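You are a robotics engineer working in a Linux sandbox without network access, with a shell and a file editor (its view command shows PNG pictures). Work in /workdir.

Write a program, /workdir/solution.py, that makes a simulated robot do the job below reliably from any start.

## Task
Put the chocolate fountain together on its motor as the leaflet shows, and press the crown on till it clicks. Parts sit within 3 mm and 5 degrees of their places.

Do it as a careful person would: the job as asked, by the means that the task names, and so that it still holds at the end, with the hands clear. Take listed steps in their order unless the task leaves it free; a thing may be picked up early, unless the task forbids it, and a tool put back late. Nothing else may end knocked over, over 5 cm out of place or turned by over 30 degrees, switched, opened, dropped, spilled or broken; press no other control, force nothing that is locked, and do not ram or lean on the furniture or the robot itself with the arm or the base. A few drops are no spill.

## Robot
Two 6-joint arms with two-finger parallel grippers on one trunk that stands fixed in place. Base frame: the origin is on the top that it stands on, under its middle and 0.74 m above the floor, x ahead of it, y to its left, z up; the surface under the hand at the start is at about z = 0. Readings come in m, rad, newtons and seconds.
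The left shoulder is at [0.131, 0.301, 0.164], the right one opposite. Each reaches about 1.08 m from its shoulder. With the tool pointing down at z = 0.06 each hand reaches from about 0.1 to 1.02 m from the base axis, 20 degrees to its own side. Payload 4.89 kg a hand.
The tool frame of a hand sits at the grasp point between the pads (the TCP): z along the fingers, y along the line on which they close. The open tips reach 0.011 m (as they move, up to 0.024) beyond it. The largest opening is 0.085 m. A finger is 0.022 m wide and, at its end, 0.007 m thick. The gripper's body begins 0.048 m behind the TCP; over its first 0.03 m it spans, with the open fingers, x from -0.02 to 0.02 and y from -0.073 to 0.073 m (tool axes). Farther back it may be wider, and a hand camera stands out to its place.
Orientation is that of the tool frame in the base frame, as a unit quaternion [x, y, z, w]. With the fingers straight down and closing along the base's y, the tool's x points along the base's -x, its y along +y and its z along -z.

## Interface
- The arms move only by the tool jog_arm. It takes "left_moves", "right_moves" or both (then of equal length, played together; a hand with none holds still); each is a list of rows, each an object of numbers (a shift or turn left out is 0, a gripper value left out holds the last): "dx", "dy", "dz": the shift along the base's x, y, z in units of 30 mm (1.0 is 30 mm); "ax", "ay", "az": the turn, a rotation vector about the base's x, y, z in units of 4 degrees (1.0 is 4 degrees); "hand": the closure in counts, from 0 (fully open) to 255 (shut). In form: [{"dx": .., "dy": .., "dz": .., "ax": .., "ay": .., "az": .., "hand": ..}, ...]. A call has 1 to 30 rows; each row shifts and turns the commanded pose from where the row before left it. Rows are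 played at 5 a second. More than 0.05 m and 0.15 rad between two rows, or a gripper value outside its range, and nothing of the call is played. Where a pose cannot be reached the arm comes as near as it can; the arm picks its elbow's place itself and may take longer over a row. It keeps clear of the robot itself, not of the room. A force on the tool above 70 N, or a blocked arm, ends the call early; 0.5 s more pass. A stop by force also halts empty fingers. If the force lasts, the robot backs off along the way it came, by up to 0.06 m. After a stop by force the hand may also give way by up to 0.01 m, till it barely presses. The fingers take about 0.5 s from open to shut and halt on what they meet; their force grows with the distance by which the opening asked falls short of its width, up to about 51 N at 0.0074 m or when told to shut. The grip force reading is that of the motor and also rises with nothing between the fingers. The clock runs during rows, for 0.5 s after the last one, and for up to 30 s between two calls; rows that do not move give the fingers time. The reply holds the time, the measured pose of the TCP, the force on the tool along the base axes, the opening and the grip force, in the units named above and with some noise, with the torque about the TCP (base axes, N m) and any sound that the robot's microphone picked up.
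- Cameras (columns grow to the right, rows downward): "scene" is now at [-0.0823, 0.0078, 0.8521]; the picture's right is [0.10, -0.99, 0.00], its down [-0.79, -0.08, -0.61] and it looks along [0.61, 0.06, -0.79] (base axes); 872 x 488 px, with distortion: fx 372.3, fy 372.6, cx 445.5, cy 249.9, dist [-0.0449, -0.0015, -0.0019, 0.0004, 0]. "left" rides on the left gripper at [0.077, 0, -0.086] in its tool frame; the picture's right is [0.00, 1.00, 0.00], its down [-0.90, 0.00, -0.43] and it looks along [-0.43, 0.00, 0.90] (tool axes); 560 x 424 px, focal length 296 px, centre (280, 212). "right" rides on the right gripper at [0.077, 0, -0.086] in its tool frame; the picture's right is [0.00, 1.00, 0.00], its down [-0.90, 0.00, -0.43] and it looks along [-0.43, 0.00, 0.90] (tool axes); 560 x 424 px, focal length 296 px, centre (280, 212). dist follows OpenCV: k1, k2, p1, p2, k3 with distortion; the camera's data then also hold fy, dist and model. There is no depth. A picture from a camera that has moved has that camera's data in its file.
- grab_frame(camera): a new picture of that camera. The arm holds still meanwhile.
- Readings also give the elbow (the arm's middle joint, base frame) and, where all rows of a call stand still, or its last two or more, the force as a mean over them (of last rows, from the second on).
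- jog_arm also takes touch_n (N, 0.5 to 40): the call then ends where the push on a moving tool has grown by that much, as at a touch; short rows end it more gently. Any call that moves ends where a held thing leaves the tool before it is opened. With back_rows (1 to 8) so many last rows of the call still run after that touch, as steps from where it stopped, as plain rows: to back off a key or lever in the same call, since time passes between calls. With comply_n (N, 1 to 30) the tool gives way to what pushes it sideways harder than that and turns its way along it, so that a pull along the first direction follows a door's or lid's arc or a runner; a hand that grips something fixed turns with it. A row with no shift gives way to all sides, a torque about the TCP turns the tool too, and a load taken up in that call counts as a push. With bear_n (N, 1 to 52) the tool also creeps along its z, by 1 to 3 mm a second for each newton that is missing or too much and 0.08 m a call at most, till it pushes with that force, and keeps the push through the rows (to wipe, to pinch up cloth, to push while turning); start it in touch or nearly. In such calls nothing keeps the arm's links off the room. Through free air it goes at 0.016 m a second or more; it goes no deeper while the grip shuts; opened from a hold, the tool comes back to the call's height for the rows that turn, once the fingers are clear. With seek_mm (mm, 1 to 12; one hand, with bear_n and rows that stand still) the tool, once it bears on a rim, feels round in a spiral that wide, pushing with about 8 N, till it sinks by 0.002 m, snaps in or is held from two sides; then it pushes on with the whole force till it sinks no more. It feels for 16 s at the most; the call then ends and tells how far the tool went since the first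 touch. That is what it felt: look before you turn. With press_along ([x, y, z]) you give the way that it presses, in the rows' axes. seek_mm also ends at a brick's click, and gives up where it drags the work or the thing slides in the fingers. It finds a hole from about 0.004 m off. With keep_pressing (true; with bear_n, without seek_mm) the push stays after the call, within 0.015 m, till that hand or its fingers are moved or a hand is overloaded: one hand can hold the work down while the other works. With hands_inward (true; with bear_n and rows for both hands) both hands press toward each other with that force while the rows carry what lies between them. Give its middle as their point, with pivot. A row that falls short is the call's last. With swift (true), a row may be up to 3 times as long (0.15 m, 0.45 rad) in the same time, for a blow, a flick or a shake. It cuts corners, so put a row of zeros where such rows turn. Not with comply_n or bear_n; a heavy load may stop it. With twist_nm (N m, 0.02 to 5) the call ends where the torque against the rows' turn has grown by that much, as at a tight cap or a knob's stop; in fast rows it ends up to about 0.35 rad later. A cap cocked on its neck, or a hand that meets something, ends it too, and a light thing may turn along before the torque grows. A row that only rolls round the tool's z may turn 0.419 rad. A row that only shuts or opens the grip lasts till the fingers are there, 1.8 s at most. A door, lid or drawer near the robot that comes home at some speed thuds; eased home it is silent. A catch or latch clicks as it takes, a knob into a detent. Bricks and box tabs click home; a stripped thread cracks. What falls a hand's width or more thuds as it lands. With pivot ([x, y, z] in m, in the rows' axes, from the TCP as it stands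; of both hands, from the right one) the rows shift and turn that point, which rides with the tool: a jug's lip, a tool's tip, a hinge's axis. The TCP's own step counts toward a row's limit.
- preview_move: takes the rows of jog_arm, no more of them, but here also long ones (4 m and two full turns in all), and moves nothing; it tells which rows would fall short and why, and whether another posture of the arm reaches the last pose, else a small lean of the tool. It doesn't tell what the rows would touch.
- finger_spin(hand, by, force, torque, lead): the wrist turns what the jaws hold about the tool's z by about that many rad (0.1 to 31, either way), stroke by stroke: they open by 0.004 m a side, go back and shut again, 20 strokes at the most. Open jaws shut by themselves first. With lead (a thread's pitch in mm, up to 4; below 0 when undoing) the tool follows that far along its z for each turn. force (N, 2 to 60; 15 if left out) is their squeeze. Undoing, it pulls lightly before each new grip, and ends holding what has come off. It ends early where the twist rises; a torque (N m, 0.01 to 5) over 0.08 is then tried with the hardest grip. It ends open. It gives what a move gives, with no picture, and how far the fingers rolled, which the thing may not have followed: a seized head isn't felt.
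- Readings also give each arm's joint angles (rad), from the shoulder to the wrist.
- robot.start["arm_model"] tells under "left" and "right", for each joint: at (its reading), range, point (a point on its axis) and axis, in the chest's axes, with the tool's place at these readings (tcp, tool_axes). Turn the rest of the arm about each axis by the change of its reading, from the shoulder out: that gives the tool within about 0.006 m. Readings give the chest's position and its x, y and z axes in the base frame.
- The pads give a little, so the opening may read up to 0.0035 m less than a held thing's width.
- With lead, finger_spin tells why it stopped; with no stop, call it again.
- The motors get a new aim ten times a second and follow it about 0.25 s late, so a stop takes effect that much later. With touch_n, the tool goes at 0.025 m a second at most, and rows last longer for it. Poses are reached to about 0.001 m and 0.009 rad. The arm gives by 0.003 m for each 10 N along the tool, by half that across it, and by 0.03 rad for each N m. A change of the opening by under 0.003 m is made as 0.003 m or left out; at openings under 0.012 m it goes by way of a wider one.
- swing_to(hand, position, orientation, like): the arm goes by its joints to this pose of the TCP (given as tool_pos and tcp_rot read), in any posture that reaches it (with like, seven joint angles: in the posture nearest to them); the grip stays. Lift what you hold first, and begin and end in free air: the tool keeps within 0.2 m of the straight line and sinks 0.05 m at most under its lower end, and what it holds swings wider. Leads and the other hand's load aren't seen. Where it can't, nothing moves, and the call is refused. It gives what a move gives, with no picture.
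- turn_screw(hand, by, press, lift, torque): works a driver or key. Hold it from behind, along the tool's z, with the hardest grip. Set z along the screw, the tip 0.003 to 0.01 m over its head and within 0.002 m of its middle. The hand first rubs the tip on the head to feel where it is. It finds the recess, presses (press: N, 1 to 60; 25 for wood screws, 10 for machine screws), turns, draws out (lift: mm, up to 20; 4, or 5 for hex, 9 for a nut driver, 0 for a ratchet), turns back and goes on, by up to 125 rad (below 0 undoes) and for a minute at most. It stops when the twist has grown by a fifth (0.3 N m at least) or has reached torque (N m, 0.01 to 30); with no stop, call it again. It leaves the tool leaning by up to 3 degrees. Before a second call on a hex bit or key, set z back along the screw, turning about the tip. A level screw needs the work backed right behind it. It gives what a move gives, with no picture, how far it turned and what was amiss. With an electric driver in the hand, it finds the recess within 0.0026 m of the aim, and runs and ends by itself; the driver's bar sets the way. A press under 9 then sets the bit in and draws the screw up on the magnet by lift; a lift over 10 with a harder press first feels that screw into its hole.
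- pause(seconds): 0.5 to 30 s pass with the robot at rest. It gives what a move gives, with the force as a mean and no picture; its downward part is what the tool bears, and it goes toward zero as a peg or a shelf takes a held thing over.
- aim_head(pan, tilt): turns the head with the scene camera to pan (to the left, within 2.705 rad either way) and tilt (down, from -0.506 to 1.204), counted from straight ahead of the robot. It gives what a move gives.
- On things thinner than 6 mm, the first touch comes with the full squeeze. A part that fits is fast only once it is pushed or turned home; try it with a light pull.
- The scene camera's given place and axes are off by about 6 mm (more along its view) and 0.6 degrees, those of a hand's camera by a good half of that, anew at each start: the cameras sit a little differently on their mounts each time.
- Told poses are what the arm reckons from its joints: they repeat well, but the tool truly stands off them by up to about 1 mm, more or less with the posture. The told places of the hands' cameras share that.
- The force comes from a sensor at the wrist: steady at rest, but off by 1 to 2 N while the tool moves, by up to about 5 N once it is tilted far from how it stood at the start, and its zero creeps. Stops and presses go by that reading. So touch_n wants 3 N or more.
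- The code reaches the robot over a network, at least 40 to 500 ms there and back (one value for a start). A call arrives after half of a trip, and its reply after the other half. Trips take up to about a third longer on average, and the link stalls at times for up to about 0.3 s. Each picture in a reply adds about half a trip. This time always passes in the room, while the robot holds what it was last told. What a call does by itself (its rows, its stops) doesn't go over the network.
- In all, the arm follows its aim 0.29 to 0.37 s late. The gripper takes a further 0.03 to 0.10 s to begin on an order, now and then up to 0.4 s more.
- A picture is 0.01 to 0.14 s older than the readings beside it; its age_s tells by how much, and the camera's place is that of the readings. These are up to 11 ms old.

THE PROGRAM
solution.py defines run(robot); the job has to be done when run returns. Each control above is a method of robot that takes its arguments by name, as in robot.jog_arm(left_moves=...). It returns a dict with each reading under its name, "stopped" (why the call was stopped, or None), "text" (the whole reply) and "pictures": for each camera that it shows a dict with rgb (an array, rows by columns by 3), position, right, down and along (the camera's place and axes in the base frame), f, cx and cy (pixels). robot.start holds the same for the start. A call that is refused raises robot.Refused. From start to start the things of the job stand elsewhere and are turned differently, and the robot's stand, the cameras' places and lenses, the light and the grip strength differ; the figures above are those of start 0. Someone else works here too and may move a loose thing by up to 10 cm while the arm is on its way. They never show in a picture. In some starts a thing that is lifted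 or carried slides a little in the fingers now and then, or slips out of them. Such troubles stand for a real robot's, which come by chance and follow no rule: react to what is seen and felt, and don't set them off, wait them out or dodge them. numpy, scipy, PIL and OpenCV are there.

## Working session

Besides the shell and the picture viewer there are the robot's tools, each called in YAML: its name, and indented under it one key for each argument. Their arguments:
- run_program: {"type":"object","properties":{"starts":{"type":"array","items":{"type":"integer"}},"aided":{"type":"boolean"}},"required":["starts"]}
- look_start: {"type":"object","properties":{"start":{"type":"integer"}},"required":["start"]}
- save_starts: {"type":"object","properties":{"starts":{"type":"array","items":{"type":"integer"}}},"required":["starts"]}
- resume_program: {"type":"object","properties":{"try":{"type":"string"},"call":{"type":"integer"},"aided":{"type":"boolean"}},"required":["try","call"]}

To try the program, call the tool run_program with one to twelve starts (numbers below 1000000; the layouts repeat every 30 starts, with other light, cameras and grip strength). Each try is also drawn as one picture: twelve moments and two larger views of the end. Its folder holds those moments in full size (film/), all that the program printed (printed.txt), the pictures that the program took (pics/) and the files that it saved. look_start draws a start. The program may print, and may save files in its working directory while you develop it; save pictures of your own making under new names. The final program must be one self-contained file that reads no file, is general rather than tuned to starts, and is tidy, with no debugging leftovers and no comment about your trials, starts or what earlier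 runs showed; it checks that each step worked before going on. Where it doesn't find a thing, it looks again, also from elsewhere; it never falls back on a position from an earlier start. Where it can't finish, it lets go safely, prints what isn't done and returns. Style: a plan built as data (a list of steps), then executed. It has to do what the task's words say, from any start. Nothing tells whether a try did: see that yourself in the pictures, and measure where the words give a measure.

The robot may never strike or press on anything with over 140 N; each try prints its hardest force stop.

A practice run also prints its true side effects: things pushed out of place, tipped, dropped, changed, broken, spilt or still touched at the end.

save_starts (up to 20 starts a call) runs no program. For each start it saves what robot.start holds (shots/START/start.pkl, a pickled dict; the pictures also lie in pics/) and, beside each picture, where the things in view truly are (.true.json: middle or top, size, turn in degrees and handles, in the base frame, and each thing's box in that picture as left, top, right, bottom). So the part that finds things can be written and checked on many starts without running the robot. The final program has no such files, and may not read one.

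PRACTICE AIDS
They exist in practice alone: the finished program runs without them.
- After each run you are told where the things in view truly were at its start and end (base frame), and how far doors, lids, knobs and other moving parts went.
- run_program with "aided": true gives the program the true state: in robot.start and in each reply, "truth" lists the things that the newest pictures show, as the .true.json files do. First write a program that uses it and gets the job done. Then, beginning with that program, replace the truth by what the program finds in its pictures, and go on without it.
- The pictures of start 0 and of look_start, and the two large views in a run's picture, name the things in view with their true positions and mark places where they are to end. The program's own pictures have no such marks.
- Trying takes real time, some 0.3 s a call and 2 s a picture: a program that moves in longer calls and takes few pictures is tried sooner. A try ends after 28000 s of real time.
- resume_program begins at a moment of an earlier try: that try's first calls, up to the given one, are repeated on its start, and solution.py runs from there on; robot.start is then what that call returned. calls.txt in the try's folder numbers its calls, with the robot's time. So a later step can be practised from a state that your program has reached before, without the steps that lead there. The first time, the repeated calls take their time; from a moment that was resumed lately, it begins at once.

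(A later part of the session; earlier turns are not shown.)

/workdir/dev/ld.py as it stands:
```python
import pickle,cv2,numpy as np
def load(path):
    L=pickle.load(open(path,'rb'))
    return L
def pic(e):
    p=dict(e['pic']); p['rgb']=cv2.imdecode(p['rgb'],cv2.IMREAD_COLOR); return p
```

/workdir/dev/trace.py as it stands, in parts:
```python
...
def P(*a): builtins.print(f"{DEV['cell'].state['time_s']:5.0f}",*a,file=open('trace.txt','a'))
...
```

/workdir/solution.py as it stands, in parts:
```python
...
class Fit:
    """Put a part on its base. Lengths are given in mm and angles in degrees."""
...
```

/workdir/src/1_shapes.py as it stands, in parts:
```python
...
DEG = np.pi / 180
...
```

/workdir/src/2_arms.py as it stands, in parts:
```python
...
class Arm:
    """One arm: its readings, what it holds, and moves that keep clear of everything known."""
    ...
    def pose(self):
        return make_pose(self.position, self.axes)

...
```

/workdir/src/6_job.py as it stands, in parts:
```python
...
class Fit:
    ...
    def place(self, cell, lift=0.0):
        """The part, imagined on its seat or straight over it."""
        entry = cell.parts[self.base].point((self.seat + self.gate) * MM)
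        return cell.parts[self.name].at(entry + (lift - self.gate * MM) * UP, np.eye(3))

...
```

```bash
cd /workdir; cat src/5_handling.py src/6_job.py; cat dev/trace.py dev/build.py dev/sum.py
```

```text
# ---------------------------------------------------------------------------------------------
# Taking parts and setting them down

TOO_TIGHT = -0.006


@dataclass
class Access:
    """The poses from all round in which an arm could hold a part at some place, and the room at each."""
    arm: Arm
    hold: Hold
    poses: np.ndarray
    room: np.ndarray

    @property
    def rolls(self):
        return self.arm.balls(self.poses)[0][:, 5]

    def handiest(self):
        """The roomy pose that takes the least turning of the wrist from now."""
        turning = np.abs(self.rolls - self.arm.balls(self.arm.pose)[0][5])
        return self.poses[(self.room.clip(None, 0.025) - 0.002 * turning).argmax()]


def make_hold(height, width, pitch, depth):
    axes = pitched(0, pitch * DEG).T
    return Hold((finger_tip(width * MM) - depth * MM) * UP - height * MM * axes[:, 2], axes, width * MM)


def surroundings(cell, part):
    """The parts that one stands in or on, and how far up it is clear of them."""
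    skin = part.skin(part.foot, part.axes)
    close = [other for other in cell.parts.values() if other.name != part.name and other.gap(skin).min() < 0.003]
    if any(other in cell.stack for other in close):
        close += cell.stack
    return close, max([0.03] + [other.span()[1] + 0.02 - part.span()[0] for other in close])


def access(arm, hold, part):
    """How a part, at its real place or an imagined one, can be got at with this hold."""
    close, lift = surroundings(arm.cell, part)
    poses = hold.poses(part.foot, part.axes)
    way = [backed_off(poses, distance) for distance in (-0.003, 0.04, 0.08)]
    way += [backed_off(shifted(poses, lift * UP), distance) for distance in (0, 0.07)]
    touching = [part, arm.cell.parts[part.name], *close]
    return Access(arm, hold, poses, arm.room(np.array(way), hold.width + 0.02, touching=touching, alone=True).min(0))


def accesses(cell, grips, part):
    return [access(arm, make_hold(*grip), part) for grip in grips for arm in cell.arms]


def best_transfer(takes, puts):
    """Of ways to take a part and to put it, listed alike and the better first: (room, access, take, put)."""
    options = []
    for rank, (take, put) in enumerate(zip(takes, puts)):
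        take_room, take_rolls = take.room[:, None], take.rolls[:, None]
        room = np.minimum(take_room, put.room)
        merit = (take_room.clip(None, 0.025) + put.room.clip(None, 0.025) + 3 * room.clip(None, 0.008)
                 - 0.002 * np.abs(take_rolls - put.rolls) - 0.001 * np.abs(take_rolls) - 0.003 * (rank // 2)
                 + 0.01 * take.poses[:, 1].mean() * take.arm.outward)
        i, j = np.unravel_index(merit.argmax(), merit.shape)
        options.append((merit[i, j], room[i, j], take, take.poses[i], put.poses[j]))
    return max(options, key=lambda option: option[0])[1:]


def grasp(arm, hold, part, pose):
    """Go up to a part, looking on the way, take it and lift it."""
    cell = arm.cell
    arm.travel(backed_off(pose, 0.08))
    for distance in (0.035, 0, 0):
        cell.confirm([part], [cell.view(arm.side)])
        goal = backed_off(hold.nearest(part.foot, part.axis, pose), distance)
        if arm.slide(goal, 0.005, touch_n=4) and np.linalg.norm(arm.position - goal[:3]) > 0.003:
            cell.lose(part)
            raise Trouble(f"the fingers met something on their way to the {part.name}")
    arm.jog([{"hand": 255}, {}])
    if abs(arm.width - hold.width + 0.001) > 0.005:
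        arm.open_to(hold.width + 0.025)
        cell.lose(part)
        raise Trouble(f"the fingers did not close on the {part.name} as planned")
    lift, closing = surroundings(cell, part)[1], arm.axes[:, 1]
    part.foot = part.foot - closing * ((part.point(part.local(arm.position)[2]) - arm.position) @ closing)
    arm.attach(part, arm.width)
    arm.slide(shifted(arm.pose, lift * UP), 0.01)


def spare_places(cell, part):
    """A part imagined at free places on the board, where things have stood before, upright and lying."""
    others = [thing for thing in cell.things() if thing is not part]
    homes = np.array([other.first_foot for other in cell.parts.values()])
    spots = np.vstack([homes + share * (homes.mean(0) - homes) for share in (0.1, 0.35, 0.6)]) * [1, 1, 0]
    free = np.min([other.gap(spots + 0.03 * UP) for other in others], 0).clip(None, 0.16)
    places, rests = [], lying(part, BOARD, 0.5 * max(part.height, 0.06))
    if isinstance(part, Auger):
        places.append(part.at(cell.parts["stand"].point(4 * MM), np.eye(3)))
    else:
        rests.append((np.eye(3), BOARD, STANDING))
    for _ in range(3):
        spot = spots[(free - 0.1 * np.linalg.norm(spots - part.foot, axis=1)).argmax()]
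        free[np.linalg.norm(spots - spot, axis=1) < 0.1] = -1
        for axes, height, _ in rests:
            place = part.at(spot + height * UP - part.height / 2 * axes[:, 2] * [1, 1, 0], axes)
            if min(other.gap(part.skin(place.foot, axes)).min() for other in others) > 0.02:
                places.append(place)
    return places


def set_down(arm, place):
    """Set the held part down as imagined. Just how it comes to rest has to be seen afterwards."""
    cell, part = arm.cell, arm.load
    pose = access(arm, arm.hold, place).handiest()
    arm.other.make_way([pose])
    arm.travel(shifted(pose, surroundings(cell, place)[1] * UP))
    cell.confirm_load(arm, cell.view(arm.side))
    for lift, step in ((0.02, 0.005), (-0.012, 0.0015)):
        if arm.slide(arm.hold.nearest(place.foot + lift * UP, place.axis, pose), step, touch_n=4):
            break
    arm.let_go()
    cell.lose(part)


# ---------------------------------------------------------------------------------------------
# The steps. Each tells whether it is done, and is run until it is or its tries are used up.

@dataclass
class Find:
    """Find the things whose places are not known, with more and more effort."""
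    names: tuple

    def __str__(self):
        return "find all things"

    def missing(self, cell):
        return [cell.named(name) for name in self.names if cell.named(name).foot is None]

    def done(self, cell):
        return not self.missing(cell)

    def run(self, cell):
        views = []
        for effort in range(4):
            missing = self.missing(cell)
            if missing[0].last_place and effort < 3:
                views = self.look_about(cell, missing[0].last_place[0], effort)
                self.seek_together(cell, [thing for thing in missing if thing.last_place], views)
            else:
                views = views[-7:] + (self.look_far(cell, effort) if effort else self.look_round(cell))
            for thing in self.missing(cell):
                first = thing.first_foot is None
                if self.seek(cell, thing, views, effort) and first and len(cell.things()) in (4, len(self.names)):
                    cell.refit(views)
            if self.done(cell):
                return
        raise Trouble("not found: " + ", ".join(thing.name for thing in self.missing(cell)))

    def look_round(self, cell):
        """Pictures from where the cameras are, with the hands turning on the spot."""
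        views = [cell.view(camera) for camera in CAMERAS]
        for arm in cell.arms:
            for pose in arm.pose + np.outer([110 * DEG, -110 * DEG], np.eye(6)[3]):
                if arm.room(pose) > 0:
                    arm.follow([arm.pose, pose], 0.03)
                    views.append(cell.view(arm.side))
        return views

    def look_far(self, cell, effort):
        """Pictures of the whole table from other places; the arms go there only if the leaflet is known."""
        views = []
        for arm in cell.arms:
            if not arm.load and cell.leaflet.foot is not None:
                for x, y in ((0.55, 0.35), (0.5, 0.05), (0.25, 0.2)):
                    views.append(arm.look_at(np.array([x, arm.outward * y, 0]), 0.45, arm.outward * effort * 100 * DEG))
                arm.make_way([make_pose(np.array([0.5, 0, 0.3]), DOWN)])
        for pan in (0.2 + 0.15 * effort, -0.2 - 0.15 * effort, 0):
            cell.note(cell.robot.aim_head(pan=pan, tilt=1.0))
            views.append(cell.view("scene"))
        return [view for view in views if view]

    def look_about(self, cell, point, effort):
        """Pictures from several sides of the place where something was last seen."""
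        target, views = point * [1, 1, 0] + 0.03 * UP, []
        if cell.leaflet.foot is not None:
            arm = max((arm for arm in cell.arms if not arm.load), key=lambda arm: arm.outward * point[1])
            for heading in (0, 110, -110):
                views.append(arm.look_at(target, 0.32 + 0.08 * effort, (heading + 55 * effort) * DEG))
            arm.make_way([make_pose(target + 0.2 * UP, DOWN)])
        return [view for view in views if view] + [cell.view("scene")]

    def seek_together(self, cell, things, views):
        """Look for a stack that was moved as a whole."""
        if len(things) > 1:
            for thing in things:
                thing.foot, thing.axes = thing.last_place
            with suppress(Trouble):
                cell.confirm(things, views, reach=0.12)

    def seek(self, cell, thing, views, effort):
        area, guesses = TABLE, []
        if thing is cell.leaflet:
            rests = [(turn(heading * DEG * UP), 0.0, LYING) for heading in range(0, 360, 4)]
            return cell.choose(thing, views, cell.scan(thing, views, rests, area * [0.7, 0.85]), 0.62 - 0.05 * effort)
        if isinstance(thing, Auger) and cell.parts["stand"].foot is not None:
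            if cell.choose(thing, views, [(cell.parts["stand"].point(4 * MM), np.eye(3), SEATED)], STILL_THERE):
                return True
        if thing.last_place:
            guesses.append((*thing.last_place, ANYHOW))
            area = thing.last_place[0][:2] + np.array([[-0.14], [0.14]]) * (1 + effort) if effort < 3 else TABLE
        if step := fit_step(thing):
            guesses += step.guesses(cell)
        for support in (BOARD, 0)[:1 + effort]:
            guesses += cell.scan(thing, views, [(np.eye(3), support, STANDING)], area)
            if thing.last_place or effort > 1:
                guesses += cell.scan(thing, views, [(DOWN, support + thing.height, STANDING)], area)[:3]
                guesses += cell.scan(thing, views, lying(thing, support), area)
        return cell.choose(thing, views, guesses, SURE - 0.02 * effort - 0.05 * isinstance(thing, Auger))


@dataclass
class Fit:
    """Put a part on its base. Lengths are given in mm and angles in degrees."""
    name: str
    base: str
    seat: float  # the height of the part's foot over that of the base
    gate: float  # how far over its seat the part enters the close fit
    grips: list  # the best first: (height on the part, width there, pitch of the hand, depth in the fingers)
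    turning_grips: list  # more grips, good only for turning a fallen part

    def __str__(self):
        return f"put the {self.name} on the {self.base}"

    def place(self, cell, lift=0.0):
        """The part, imagined on its seat or straight over it."""
        entry = cell.parts[self.base].point((self.seat + self.gate) * MM)
        return cell.parts[self.name].at(entry + (lift - self.gate * MM) * UP, np.eye(3))

    def guesses(self, cell):
        """Where on its base the part could have come to rest."""
        if cell.parts[self.base].foot is None:
            return []
        return [(self.place(cell, lift).foot, np.eye(3), spreads) for lift, spreads in
                [(0, SEATED)] + [(lift, ANYHOW) for lift in np.linspace(0, self.gate + 4, 5) * MM]]

    def seated(self, cell):
        part = cell.parts[self.name]
        return np.linalg.norm(part.foot - self.place(cell).foot) < 2.8 * MM and part.axis[2] > np.cos(4 * DEG)

    def done(self, cell):
        return cell.parts[self.name] in cell.stack

    def run(self, cell):
        for arm in cell.arms:
            if arm.load and arm.load.name != self.name and not self.seated(cell):
                return fit_step(arm.load).set_aside(arm)
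        arm = next((arm for arm in cell.arms if arm.load is cell.parts[self.name]), None)
        if arm or not self.seated(cell):
            arm = arm or self.take(cell)
            if not (arm.load and self.put(arm)):
                return None
        if not self.seated(cell):
            raise Trouble(f"the {self.name} does not sit in its place")
        cell.stack.append(cell.parts[self.name])

    def take(self, cell):
        """Take the part for seating it or, if it lies wrongly for that, set it down in a better way."""
        part, seat = cell.parts[self.name], self.place(cell)
        takes = accesses(cell, self.grips, part)
        room, way, take, put = best_transfer(takes, accesses(cell, self.grips, seat))
        turning = False
        if room < 0:
            takes = accesses(cell, self.turning_grips, part) + takes
            other = best_transfer(takes, takes)
            if turning := other[0] > max(room + 0.004, TOO_TIGHT):
                room, way, take, put = other
        if room < TOO_TIGHT:
            raise Trouble(f"the {self.name} cannot be got at")
        arm, over = way.arm, shifted(put, surroundings(cell, seat)[1] * UP)
        arm.other.make_way([take, backed_off(take, 0.08), put, over])
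        arm.open_to(way.hold.width + 0.025)
        if not turning:
            arm.travel(backed_off(over, 0.07))
            cell.confirm(cell.stack[:], [cell.view(arm.side)])
        grasp(arm, way.hold, part, take)
        if turning:
            self.set_aside(arm)
        return arm

    def set_aside(self, arm):
        """Set the held part down on the board, so that it can be taken well from there."""
        cell, options = arm.cell, []
        seats = accesses(cell, self.grips, self.place(cell))
        for place in spare_places(cell, arm.load):
            room = min(access(arm, arm.hold, place).room.max(), 0.008)
            if room > TOO_TIGHT:
                onward = min(best_transfer(accesses(cell, self.grips, place), seats)[0], 0.008)
                options.append((room + onward + 0.004 * place.axis[2] + 0.002 * place.axis @ arm.load.axis, place))
        if not options:
            raise Trouble(f"there is no place to set the {self.name} down")
        set_down(arm, max(options, key=lambda option: option[0])[1])

    def put(self, arm):
        """Seat the held part and let go, or else set it aside; tells whether it was seated."""
        cell, part = arm.cell, arm.load
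        way, rise = access(arm, arm.hold, self.place(cell)), surroundings(cell, self.place(cell))[1]
        if way.room.max() > TOO_TIGHT:
            pose = way.handiest()
            arm.other.make_way([pose, shifted(pose, rise * UP)])
            arm.travel(shifted(pose, rise * UP))
            if self.lower(arm, pose):
                arm.let_go()
                part.foot, part.axes = self.place(cell).foot, turn_between(part.axis, UP) @ part.axes
                cell.unsettle(part, SEATED)
                views = [cell.view(arm.side)]
                cell.confirm([*cell.stack, part], views)
                cell.confirm([part], views, drift=0)
                return True
            arm.slide(shifted(arm.pose, (self.place(cell, rise).foot - part.foot) * UP), 0.008)
        print(f"The {self.name} does not go down to its seat as it is held; it is set aside and taken anew.")
        self.set_aside(arm)
        return False

    def lower(self, arm, pose):
        """Bring the part down by sight and touch, feeling about where it catches; tells whether it sits."""
        cell, part = arm.cell, arm.load
        ready, views = (self.gate + 6) * MM, [cell.view(arm.side), cell.view("scene")]
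        cell.confirm([cell.leaflet], views[1:])

        def height():
            return (part.foot - self.place(cell).foot)[2]

        def descend(*stages):
            return any(arm.slide(shifted(arm.pose, (lift - height()) * UP), step, touch_n=4) for lift, step in stages)

        for offset in OFFSETS:
            if not cell.confirm_load(arm, views[0]):
                return False
            cell.confirm(cell.stack[:], views, drift=0.5 * MM)
            arm.slide(arm.hold.nearest(self.place(cell, height()).foot + offset, UP, pose), 0.004, touch_n=6)
            for _ in range(4):
                miss = (self.place(cell).foot + offset - part.foot) * [1, 1, 0]
                if np.linalg.norm(miss) < 0.35 * MM or arm.slide(shifted(arm.pose, miss), touch_n=6):
                    break
            if height() > ready + 0.004:
                touched = descend((ready, 0.005))
            else:
                touched = descend((ready - 0.012, 0.001), (0.005, 0.004), (-0.005, 0.0012))
            if touched and height() < 2.5 * MM:
                return True
            if touched or height() < 0:
                arm.slide(shifted(arm.pose, max(ready - height(), 0.005) * UP), 0.008)
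            views = [cell.view(arm.side)]
        return False


@dataclass
class Press:
    """Press on a part's rim with both finger tips, this many mm apart, until it clicks."""
    name: str
    width: float
    most_force: float

    def __str__(self):
        return f"press the {self.name} on till it clicks"

    def done(self, cell):
        return any("snap" in sound or "click" in sound for sound in cell.sounds)

    def run(self, cell):
        part = cell.parts[self.name]
        hold = make_hold(part.height / MM, self.width, 0, 0)
        way = max((access(arm, hold, part) for arm in cell.arms),
                  key=lambda way: min(way.room.max(), 0.01) - 0.02 * np.linalg.norm(way.arm.position - part.foot))
        arm, pose = way.arm, way.handiest()
        arm.other.make_way([pose])
        arm.travel(backed_off(pose, 0.04))
        cell.confirm(cell.stack[:], [cell.view(arm.side)])
        arm.open_to(hold.width)
        pose = hold.nearest(part.foot, UP, pose)
        for _ in range(2):
            arm.slide(backed_off(pose, 0.008))
        resting, depth = arm.reading("force")[2], 0
        touched = arm.slide(backed_off(pose, -0.005), 0.0015, touch_n=4)
        while touched and not self.done(cell) and abs(arm.reading("force")[2] - resting) < self.most_force and depth < 0.035:
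            arm.jog([{"dz": -0.04}] * 2)
            depth += 0.0024
        arm.jog([{"dz": depth / 0.03 / 4}] * 4)
        arm.slide(backed_off(pose, 0.05))
        if not self.done(cell):
            raise Trouble(f"the {self.name} did not click")


@dataclass
class Leave:
    """Look the whole stack over and take the hands away."""

    def __str__(self):
        return "look the fountain over and take the hands clear"

    def done(self, cell):
        return cell.finished

    def run(self, cell):
        middle = cell.stack[0].point(0.16)
        arm = min(cell.arms, key=lambda arm: np.linalg.norm(arm.position - middle))
        view = arm.look_at(middle, 0.3, -arm.outward * 60 * DEG, 80 * DEG)
        for arm in cell.arms:
            arm.make_way([make_pose(middle + 0.15 * UP, DOWN)])
        views = [view or cell.view(arm.side), cell.view("scene")]
        cell.confirm(cell.stack[:], views)
        for part in cell.stack[::-1]:
            cell.confirm([part], views, drift=0)
        cell.finished = True


OFFSETS = [np.zeros(3)] * 4 + [around(radius * MM, 0, angle * DEG) for radius, first in ((1, 0), (2, 45))
                               for angle in range(first, 360, 90)]
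TRIES = 8

PLAN = [
    Find(("motor", "basin", "stand", "large tier", "leaflet", "medium tier", "small tier", "tower", "crown", "auger")),
    Fit("basin", "motor", seat=56, gate=12, grips=[(26, 54, pitch, 8) for pitch in (0, -15, 15)], turning_grips=[]),
    Fit("tower", "basin", seat=14, gate=22, grips=[(132, 28, pitch, 8) for pitch in (-25, -15, 0, -40, -52)],
        turning_grips=[(132, 28, pitch, 8) for pitch in (75, -75, 55, 95)]),
    Fit("auger", "tower", seat=0, gate=150,
        grips=[(165, 12, -30, 8), (165, 12, -45, 8), (165, 12, 30, 8), (165, 12, 45, 8), (160, 12, -45, 0)],
        turning_grips=[(160, 12, -90, 6), (160, 12, 90, 6), (160, 12, -65, 3), (160, 12, 65, 3)]),
    Fit("large tier", "tower", seat=37, gate=30, grips=[(38, 48, 60, 8)], turning_grips=[(33, 48, 0, 8), (35, 48, 30, 8)]),
    Fit("medium tier", "tower", seat=67, gate=30, grips=[(38, 43, 60, 8)], turning_grips=[(33, 43, 0, 8), (35, 43, 30, 8)]),
    Fit("small tier", "tower", seat=95, gate=37, grips=[(38, 38, 60, 8)], turning_grips=[(33, 38, 0, 8), (35, 38, 30, 8)]),
    Fit("crown", "tower", seat=139, gate=12, grips=[(22, 48, pitch, 8) for pitch in (0, 20, -20, 45, -45, 65)],
        turning_grips=[(8, 38, 130, 2), (8, 38, -130, 2), (22, 48, 85, 8), (22, 48, -85, 8)]),
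    Press("crown", width=38, most_force=55),
    Leave(),
]


def fit_step(part):
    return next((step for step in PLAN if isinstance(step, Fit) and step.name == part.name), None)


def recover(cell):
    """After trouble, get the hands up and clear; what is still held stays in the fingers."""
    for arm in cell.arms:
        if arm.dropped():
            cell.lose(arm.load)
            arm.let_go()
        elif not arm.load and arm.position[2] < 0.3:
            arm.retreat(-0.07 * arm.axes[:, 2])
        if arm.position[2] < 0.29:
            arm.retreat(min(0.3 - arm.position[2], 0.2) * UP)


def run(robot):
    cell, failed = Cell(robot), []
    while (step := next((step for step in PLAN if not step.done(cell)), None)) and failed.count(step) < TRIES:
        try:
            step.run(cell)
        except (Trouble, robot.Refused) as trouble:
            print(f"Trouble in the step '{step}': {trouble}")
            with suppress(Trouble, robot.Refused):
                recover(cell)
        failed += [] if step.done(cell) else [step]
    if step is None:
        print("The fountain is together and its crown has clicked.")
        return
    print("Not done:", "; ".join(str(step) for step in PLAN if not step.done(cell)))
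    with suppress(Trouble, robot.Refused):
        for arm in cell.arms:
            if arm.load:
                fit_step(arm.load).set_aside(arm)
        recover(cell)


# ======== development trace (never part of the final program) ========
import pickle, time, builtins, traceback
np.set_printoptions(precision=1, suppress=True, linewidth=200)
TN={'motor':'fountain motor','basin':'fountain basin','tower':'fountain tower','auger':'fountain auger','large tier':'large fountain tier','medium tier':'medium fountain tier','small tier':'small fountain tier','crown':'fountain crown','stand':'auger stand','leaflet':'fountain leaflet'}
DEV=dict(T={},log=[],cell=None,tag='',fits=[])
def P(*a): builtins.print(f"{DEV['cell'].state['time_s']:5.0f}",*a,file=open('trace.txt','a'))
_note,_view,_fit,_run=Cell.note,Cell.view,fit,run
def note(self,rep):
    DEV['cell']=self; r=_note(self,rep)
    if rep.get('heard'): P('  heard',rep['heard'])
    if rep.get('stopped') and 'as was asked' not in rep['stopped']: P('  STOP',rep['stopped'][:100])
    for t in rep.get('truth') or []:
        o=DEV['T'].get(t['name']); DEV['T'][t['name']]=t
        if o and np.linalg.norm(np.array(o['centre'])-t['centre'])>.006 and not any(a.load and TN[a.load.name]==t['name'] for a in self.arms) and DEV.get('last')!=t['name']: P('  MOVED',t['name'],o['centre'],t['centre'],t['tilt'])
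    for a in self.arms:
        if a.load: DEV['last']=TN[a.load.name]
    return r
def view(self,camera):
    rep=self.note(self.robot.grab_frame(camera=camera)); p=dict(rep['pictures'][camera]); v=View(self,camera,p); p['rgb']=cv2.imencode('.png',p['rgb'])[1]; v.number=len(DEV['log'])
    DEV['log'].append(dict(tag=DEV['tag'],cam=camera,pic=p,state={k:x for k,x in self.state.items() if k not in('pictures','text','truth')},T=dict(DEV['T']),
        places={t.name:(t.foot,t.axes) for t in self.things()},mounts=dict(self.mounts),doubt=self.doubt.copy(),stack=[t.name for t in self.stack],load=[a.load and (a.load.name,a.hold.foot,a.hold.axes,a.hold.width) for a in self.arms]))
    return v
def err(t):
    T=DEV['T'].get(TN[t.name])
    if T is None: return '?'
    return f"{(t.point(t.height/2)-T['centre'])*1e3} tilt {np.degrees(np.arccos(np.clip(t.axis[2],-1,1))):.1f}/{T['tilt']}"
def fit(cell,views,things,least,reaches=REACHES):
    before=things[-1].foot; m=_fit(cell,views,things,least,reaches)
    if least<1:
        t=things[min(2,len(things)-1)]
        P(f"  fit v{views[0].number} {t.name}{'+' if len(things)>1 else ''} {m:.2f}/{cell.match(things,views)[1]} err {err(t)}",' '.join(f'{x:.2f}' for x in sorted(DEV['fits'])[::-1][:4])); DEV['fits']=[]
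    else: DEV['fits'].append(m)
    return m
def traced(cls):
    f=cls.run
    def g(self,cell):
        DEV['cell']=cell; DEV['tag']=str(self); P('==',self,f'cpu {time.process_time():.0f}'); return f(self,cell)
    cls.run=g
for c_ in (Find,Fit,Press,Leave): traced(c_)
_pg=Fit.plan_grip
def plan_grip(self,cell):
    g=_pg(self,cell); P('  grip',g[0].side,g[2][3:]/DEG,g[3][3:]/DEG); return g
Fit.plan_grip=plan_grip
_slide=Arm.slide
def slide(self,goal,step=0.015,**o):
    r=_slide(self,goal,step,**o)
    if r:
        st=[s for s in PLAN if isinstance(s,Fit) and self.load and s.name==self.load.name]
        P('  touch',(self.load.foot-st[0].place(self.cell))*1e3 if st else (self.position-goal[:3])*1e3,self.reading('force'))
    return r
Arm.slide=slide
Cell.note,Cell.view=note,view
def print(*a): P('!!',*a)
def run(robot):
    try: _run(robot)
    except Exception: P('!! CRASH',traceback.format_exc())
    finally:
        pickle.dump(DEV['log'],open('log.pkl','wb')); P('END',f'cpu {time.process_time():.0f}',len(DEV['log']),'pictures')
import sys,glob
parts=[a for a in sys.argv[1:]] or sorted(glob.glob('/workdir/src/[0-9]_*.py'))
open('/workdir/solution.py','w').write(''.join(open(p).read() for p in parts))
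import sys,glob,re
for d in sorted(glob.glob(f'/workdir/runs/{sys.argv[1]}_*')):
    try: L=open(d+'/trace.txt').read().splitlines()
    except FileNotFoundError: print(d,'no trace'); continue
    fits=[(float(re.search(r' (\d\.\d\d)/',l)[1]),l) for l in L if '  fit v' in l]
    lo=sorted(fits)[:2]
    print(d.split('/')[-1],L[-1].strip(),'touches',sum('touch' in l for l in L),'low:',[' '.join(l.split('err')[0].split()[2:]) for m,l in lo])
    for l in L:
        if ('!!' in l and 'is together' not in l) or 'MOVED' in l or ('heard' in l and 'snap' not in l) or ('STOP' in l and 'held thing' not in l) or not re.match(r' *\d+ ',l): print('     ',l[:150])
```

```bash
cd /workdir; python - <<'E'
s=open('dev/trace.py').read()
a=s.index('_pg=Fit.plan_grip'); b=s.index('_slide=Arm.slide')
s=s[:a]+'''_grasp,_set_down=grasp,set_down
def grasp(arm,hold,part,pose):
    P('  grasp',arm.side,part.name,pose[3:]/DEG,'axis',part.axis*100); return _grasp(arm,hold,part,pose)
def set_down(arm,place):
    P('  set_down',arm.side,place.foot*1e3,'axis',place.axis*100); return _set_down(arm,place)
'''+s[b:]
s=s.replace("st[0].place(self.cell))","st[0].place(self.cell).foot)")
open('dev/trace.py','w').write(s)
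E
python dev/build.py src/[0-9]_*.py dev/trace.py; python -c "import solution"; cat dev/show.py dev/vc.py; ls runs | tail -5
```

```text
"""show.py run n1 n2 ... : pictures of a traced run with the believed outlines"""
from vc import *
def restore(e):
    c=DC(); c.state=e['state']; c.mounts=dict(e['mounts']); c.doubt=e['doubt'].copy()
    for n,(f,a) in e['places'].items(): c.all[n].foot,c.all[n].axes=f,a
    c.stack=[c.all[n] for n in e['stack']]
    for a,l in zip(c.arms,e['load']):
        if l: a.load,a.hold=c.all[l[0]],Hold(*l[1:])
    return c
if __name__=='__main__':
    L=load(glob.glob(f'/workdir/runs/{sys.argv[1]}/log.pkl')[0]); ims=[]; K=float(sys.argv[2])
    for n in sys.argv[3:]:
        e=L[int(n.rstrip('r'))]; c=restore(e); im=pic(e)['rgb']
        if not n.endswith('r'): im=draw(c.view(e),im,c.things(),2)
        ims.append(cv2.resize(im,(int(im.shape[1]*424*K/im.shape[0]),int(424*K)),interpolation=cv2.INTER_AREA))
    rows=[[]]
    for im in ims:
        if sum(i.shape[1] for i in rows[-1])+im.shape[1]>1700: rows.append([])
        rows[-1].append(im)
    rows=[np.hstack(r) for r in rows]; W=max(r.shape[1] for r in rows)
    cv2.imwrite('/tmp/a.png',np.vstack([np.pad(r,((0,0),(0,W-r.shape[1]),(0,0))) for r in rows])[...,::-1])
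import sys,glob,time,os; sys.path[:0]=['/workdir','/workdir/dev']
from ld import *
exec(''.join(open(f'/workdir/src/{f}').read() for f in sorted(os.listdir('/workdir/src')) if f.endswith('.py')))
np.set_printoptions(precision=2,suppress=True,linewidth=170)
TN={'motor':'fountain motor','basin':'fountain basin','tower':'fountain tower','auger':'fountain auger','large tier':'large fountain tier','medium tier':'medium fountain tier','small tier':'small fountain tier','crown':'fountain crown','stand':'auger stand','leaflet':'fountain leaflet'}
RUNS=sorted(glob.glob('/workdir/runs/01[12]_*/log.pkl'))
class Rb: pass
class DC(Cell):
    def __init__(s,start=None):
        r=Rb(); r.start=start; Cell.__init__(s,r); s.all=dict(s.parts,leaflet=s.leaflet)
    def view(s,e): s.state=e['state']; return View(s,e['cam'],pic(e))
    def truth(s,e,names=None):
        for n,t in s.all.items():
            if TN[n] in e['T'] and (names is None or n in names):
                T=e['T'][TN[n]]; t.foot=np.array(T['centre'])-UP*t.height/2; t.axes=turn(UP*(T['yaw']-90)*DEG)
                if n=='leaflet': t.foot[2]=0
def draw(v,rgb,things,K=2,others=None):
    im=cv2.resize(rgb,None,fx=K,fy=K,interpolation=cv2.INTER_CUBIC)
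    for t in things:
        P,N=v.outline(t,things if others is None else others)
        if not len(P): continue
        o,m=v.nearest_edges(P,N,0.8)
        for q,mm in zip(v.project(P),m): cv2.circle(im,tuple(np.int32((q+.5)*K*4)),3,(0,255,0) if mm>.3 else (255,0,0),-1,cv2.LINE_AA,2)
    return im
014_start46
014_start50
014_start54
014_start56
014_start57
```

run_program:
  starts: [44,46,50,54]
  aided: true

```text
start 44: the program ran to its end; ended at 406 s after 246 calls; force stops 0; side effects: none; picture: runs/015_start44/film.png
truly, at the start (base frame, m): fountain motor middle [0.488, -0.019, 0.042], turned -106.0 degrees; fountain basin middle [0.485, -0.203, 0.028], turned 90.0 degrees; fountain tower middle [0.673, -0.174, 0.083], turned -116.0 degrees; fountain auger middle [0.624, -0.314, 0.097], turned 90.0 degrees; large fountain tier middle [0.483, 0.457, 0.026], turned 15.0 degrees; medium fountain tier middle [0.679, 0.116, 0.026], turned -86.0 degrees; small fountain tier middle [0.381, 0.219, 0.026], turned 74.0 degrees; fountain crown middle [0.682, 0.326, 0.022], turned -160.0 degrees; fountain leaflet middle [0.187, -0.053, 0.133], turned 90.0 degrees; grey prep board middle [0.54, 0.047, 0.004], turned 90.0 degrees; auger stand middle [0.624, -0.314, 0.026], turned 90.0 degrees
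truly, at the end (base frame, m): fountain motor middle [0.488, -0.019, 0.042], turned -106.0 degrees; fountain basin middle [0.488, -0.019, 0.084], turned 100.0 degrees; fountain tower middle [0.488, -0.019, 0.153], turned -116.0 degrees; fountain auger middle [0.489, -0.02, 0.163], turned 96.0 degrees; large fountain tier middle [0.489, -0.019, 0.133], turned -48.0 degrees; medium fountain tier middle [0.489, -0.02, 0.163], turned -113.0 degrees; small fountain tier middle [0.488, -0.019, 0.191], turned 44.0 degrees; fountain crown middle [0.488, -0.019, 0.23], turned 151.0 degrees

start 46: the program ran to its end; ended at 509 s after 264 calls; force stops 0; side effects: none; picture: runs/015_start46/film.png
truly, at the start (base frame, m): fountain motor middle [0.477, 0.001, 0.042], turned -168.0 degrees; fountain basin middle [0.485, -0.2, 0.028], turned 90.0 degrees; fountain tower middle [0.637, 0.006, 0.083], turned -144.0 degrees; fountain auger middle [0.625, -0.31, 0.097], turned 90.0 degrees; large fountain tier middle [0.474, 0.466, 0.026], turned -21.0 degrees; medium fountain tier middle [0.653, 0.308, 0.026], turned 66.0 degrees; small fountain tier middle [0.406, 0.192, 0.026], turned -178.0 degrees; fountain crown middle [0.699, 0.416, 0.022], turned 1.0 degrees; grey prep board middle [0.54, 0.05, 0.004], turned 90.0 degrees; auger stand middle [0.625, -0.31, 0.026], turned 90.0 degrees; fountain leaflet middle [0.214, -0.105, 0.133], turned 85.0 degrees
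truly, at the end (base frame, m): fountain motor middle [0.477, 0.001, 0.042], turned -168.0 degrees; fountain basin middle [0.478, 0.001, 0.084], turned 100.0 degrees; fountain tower middle [0.478, 0.001, 0.153], turned -154.0 degrees; fountain auger middle [0.479, 0.0, 0.163], turned 104.0 degrees; large fountain tier middle [0.479, 0.0, 0.133], turned -92.0 degrees; medium fountain tier middle [0.478, 0.001, 0.163], turned 155.0 degrees; small fountain tier middle [0.478, 0.0, 0.191], turned 162.0 degrees; fountain crown middle [0.478, 0.001, 0.23], turned -40.0 degrees

start 50: the program ran to its end; ended at 830 s after 339 calls; force stops 0; side effects: none; picture: runs/015_start50/film.png
truly, at the start (base frame, m): fountain motor middle [0.472, 0.025, 0.042], turned 87.0 degrees; fountain basin middle [0.471, -0.175, 0.028], turned 91.0 degrees; fountain tower middle [0.69, -0.128, 0.083], turned 96.0 degrees; fountain auger middle [0.613, -0.282, 0.097], turned 91.0 degrees; large fountain tier middle [0.501, 0.448, 0.026], turned 25.0 degrees; medium fountain tier middle [0.654, 0.11, 0.026], turned -64.0 degrees; small fountain tier middle [0.413, 0.271, 0.026], turned -16.0 degrees; fountain crown middle [0.632, 0.433, 0.022], turned 86.0 degrees; auger stand middle [0.613, -0.282, 0.026], turned 91.0 degrees; grey prep board middle [0.521, 0.076, 0.004], turned 91.0 degrees; fountain leaflet middle [0.22, 0.028, 0.133], turned 93.0 degrees
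truly, at the end (base frame, m): fountain motor middle [0.472, 0.025, 0.042], turned 87.0 degrees; fountain basin middle [0.472, 0.025, 0.084], turned 110.0 degrees; fountain tower middle [0.473, 0.025, 0.153], turned 116.0 degrees; fountain auger middle [0.474, 0.026, 0.163], turned 123.0 degrees; large fountain tier middle [0.472, 0.026, 0.133], turned -116.0 degrees; medium fountain tier middle [0.473, 0.025, 0.163], turned -84.0 degrees; small fountain tier middle [0.472, 0.025, 0.191], turned -96.0 degrees; fountain crown middle [0.473, 0.025, 0.23], turned -34.0 degrees

start 54: the program ran to its end; ended at 415 s after 245 calls; force stops 0; side effects: none; picture: runs/015_start54/film.png
truly, at the start (base frame, m): fountain motor middle [0.616, -0.096, 0.042], turned 2.0 degrees; fountain basin middle [0.471, -0.321, 0.028], turned -171.0 degrees; fountain tower middle [0.651, -0.329, 0.083], turned 148.0 degrees; fountain auger middle [0.616, -0.478, 0.097], turned 89.0 degrees; large fountain tier middle [0.489, 0.285, 0.026], turned 117.0 degrees; medium fountain tier middle [0.658, 0.063, 0.026], turned -74.0 degrees; small fountain tier middle [0.425, -0.116, 0.026], turned 165.0 degrees; fountain crown middle [0.652, 0.266, 0.022], turned 132.0 degrees; auger stand middle [0.616, -0.478, 0.026], turned 89.0 degrees; grey prep board middle [0.535, -0.118, 0.004], turned 89.0 degrees
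truly, at the end (base frame, m): fountain motor middle [0.616, -0.096, 0.042], turned 2.0 degrees; fountain basin middle [0.617, -0.097, 0.084], turned -151.0 degrees; fountain tower middle [0.617, -0.097, 0.153], turned 168.0 degrees; fountain auger middle [0.618, -0.098, 0.163], turned 124.0 degrees; large fountain tier middle [0.618, -0.098, 0.133], turned 76.0 degrees; medium fountain tier middle [0.618, -0.097, 0.163], turned -84.0 degrees; small fountain tier middle [0.618, -0.097, 0.191], turned 174.0 degrees; fountain crown middle [0.617, -0.097, 0.23], turned 41.0 degrees; fountain leaflet middle [0.212, -0.132, 0.133], turned 96.0 degrees; grey prep board middle [0.535, -0.118, 0.004], turned 89.0 degrees
```

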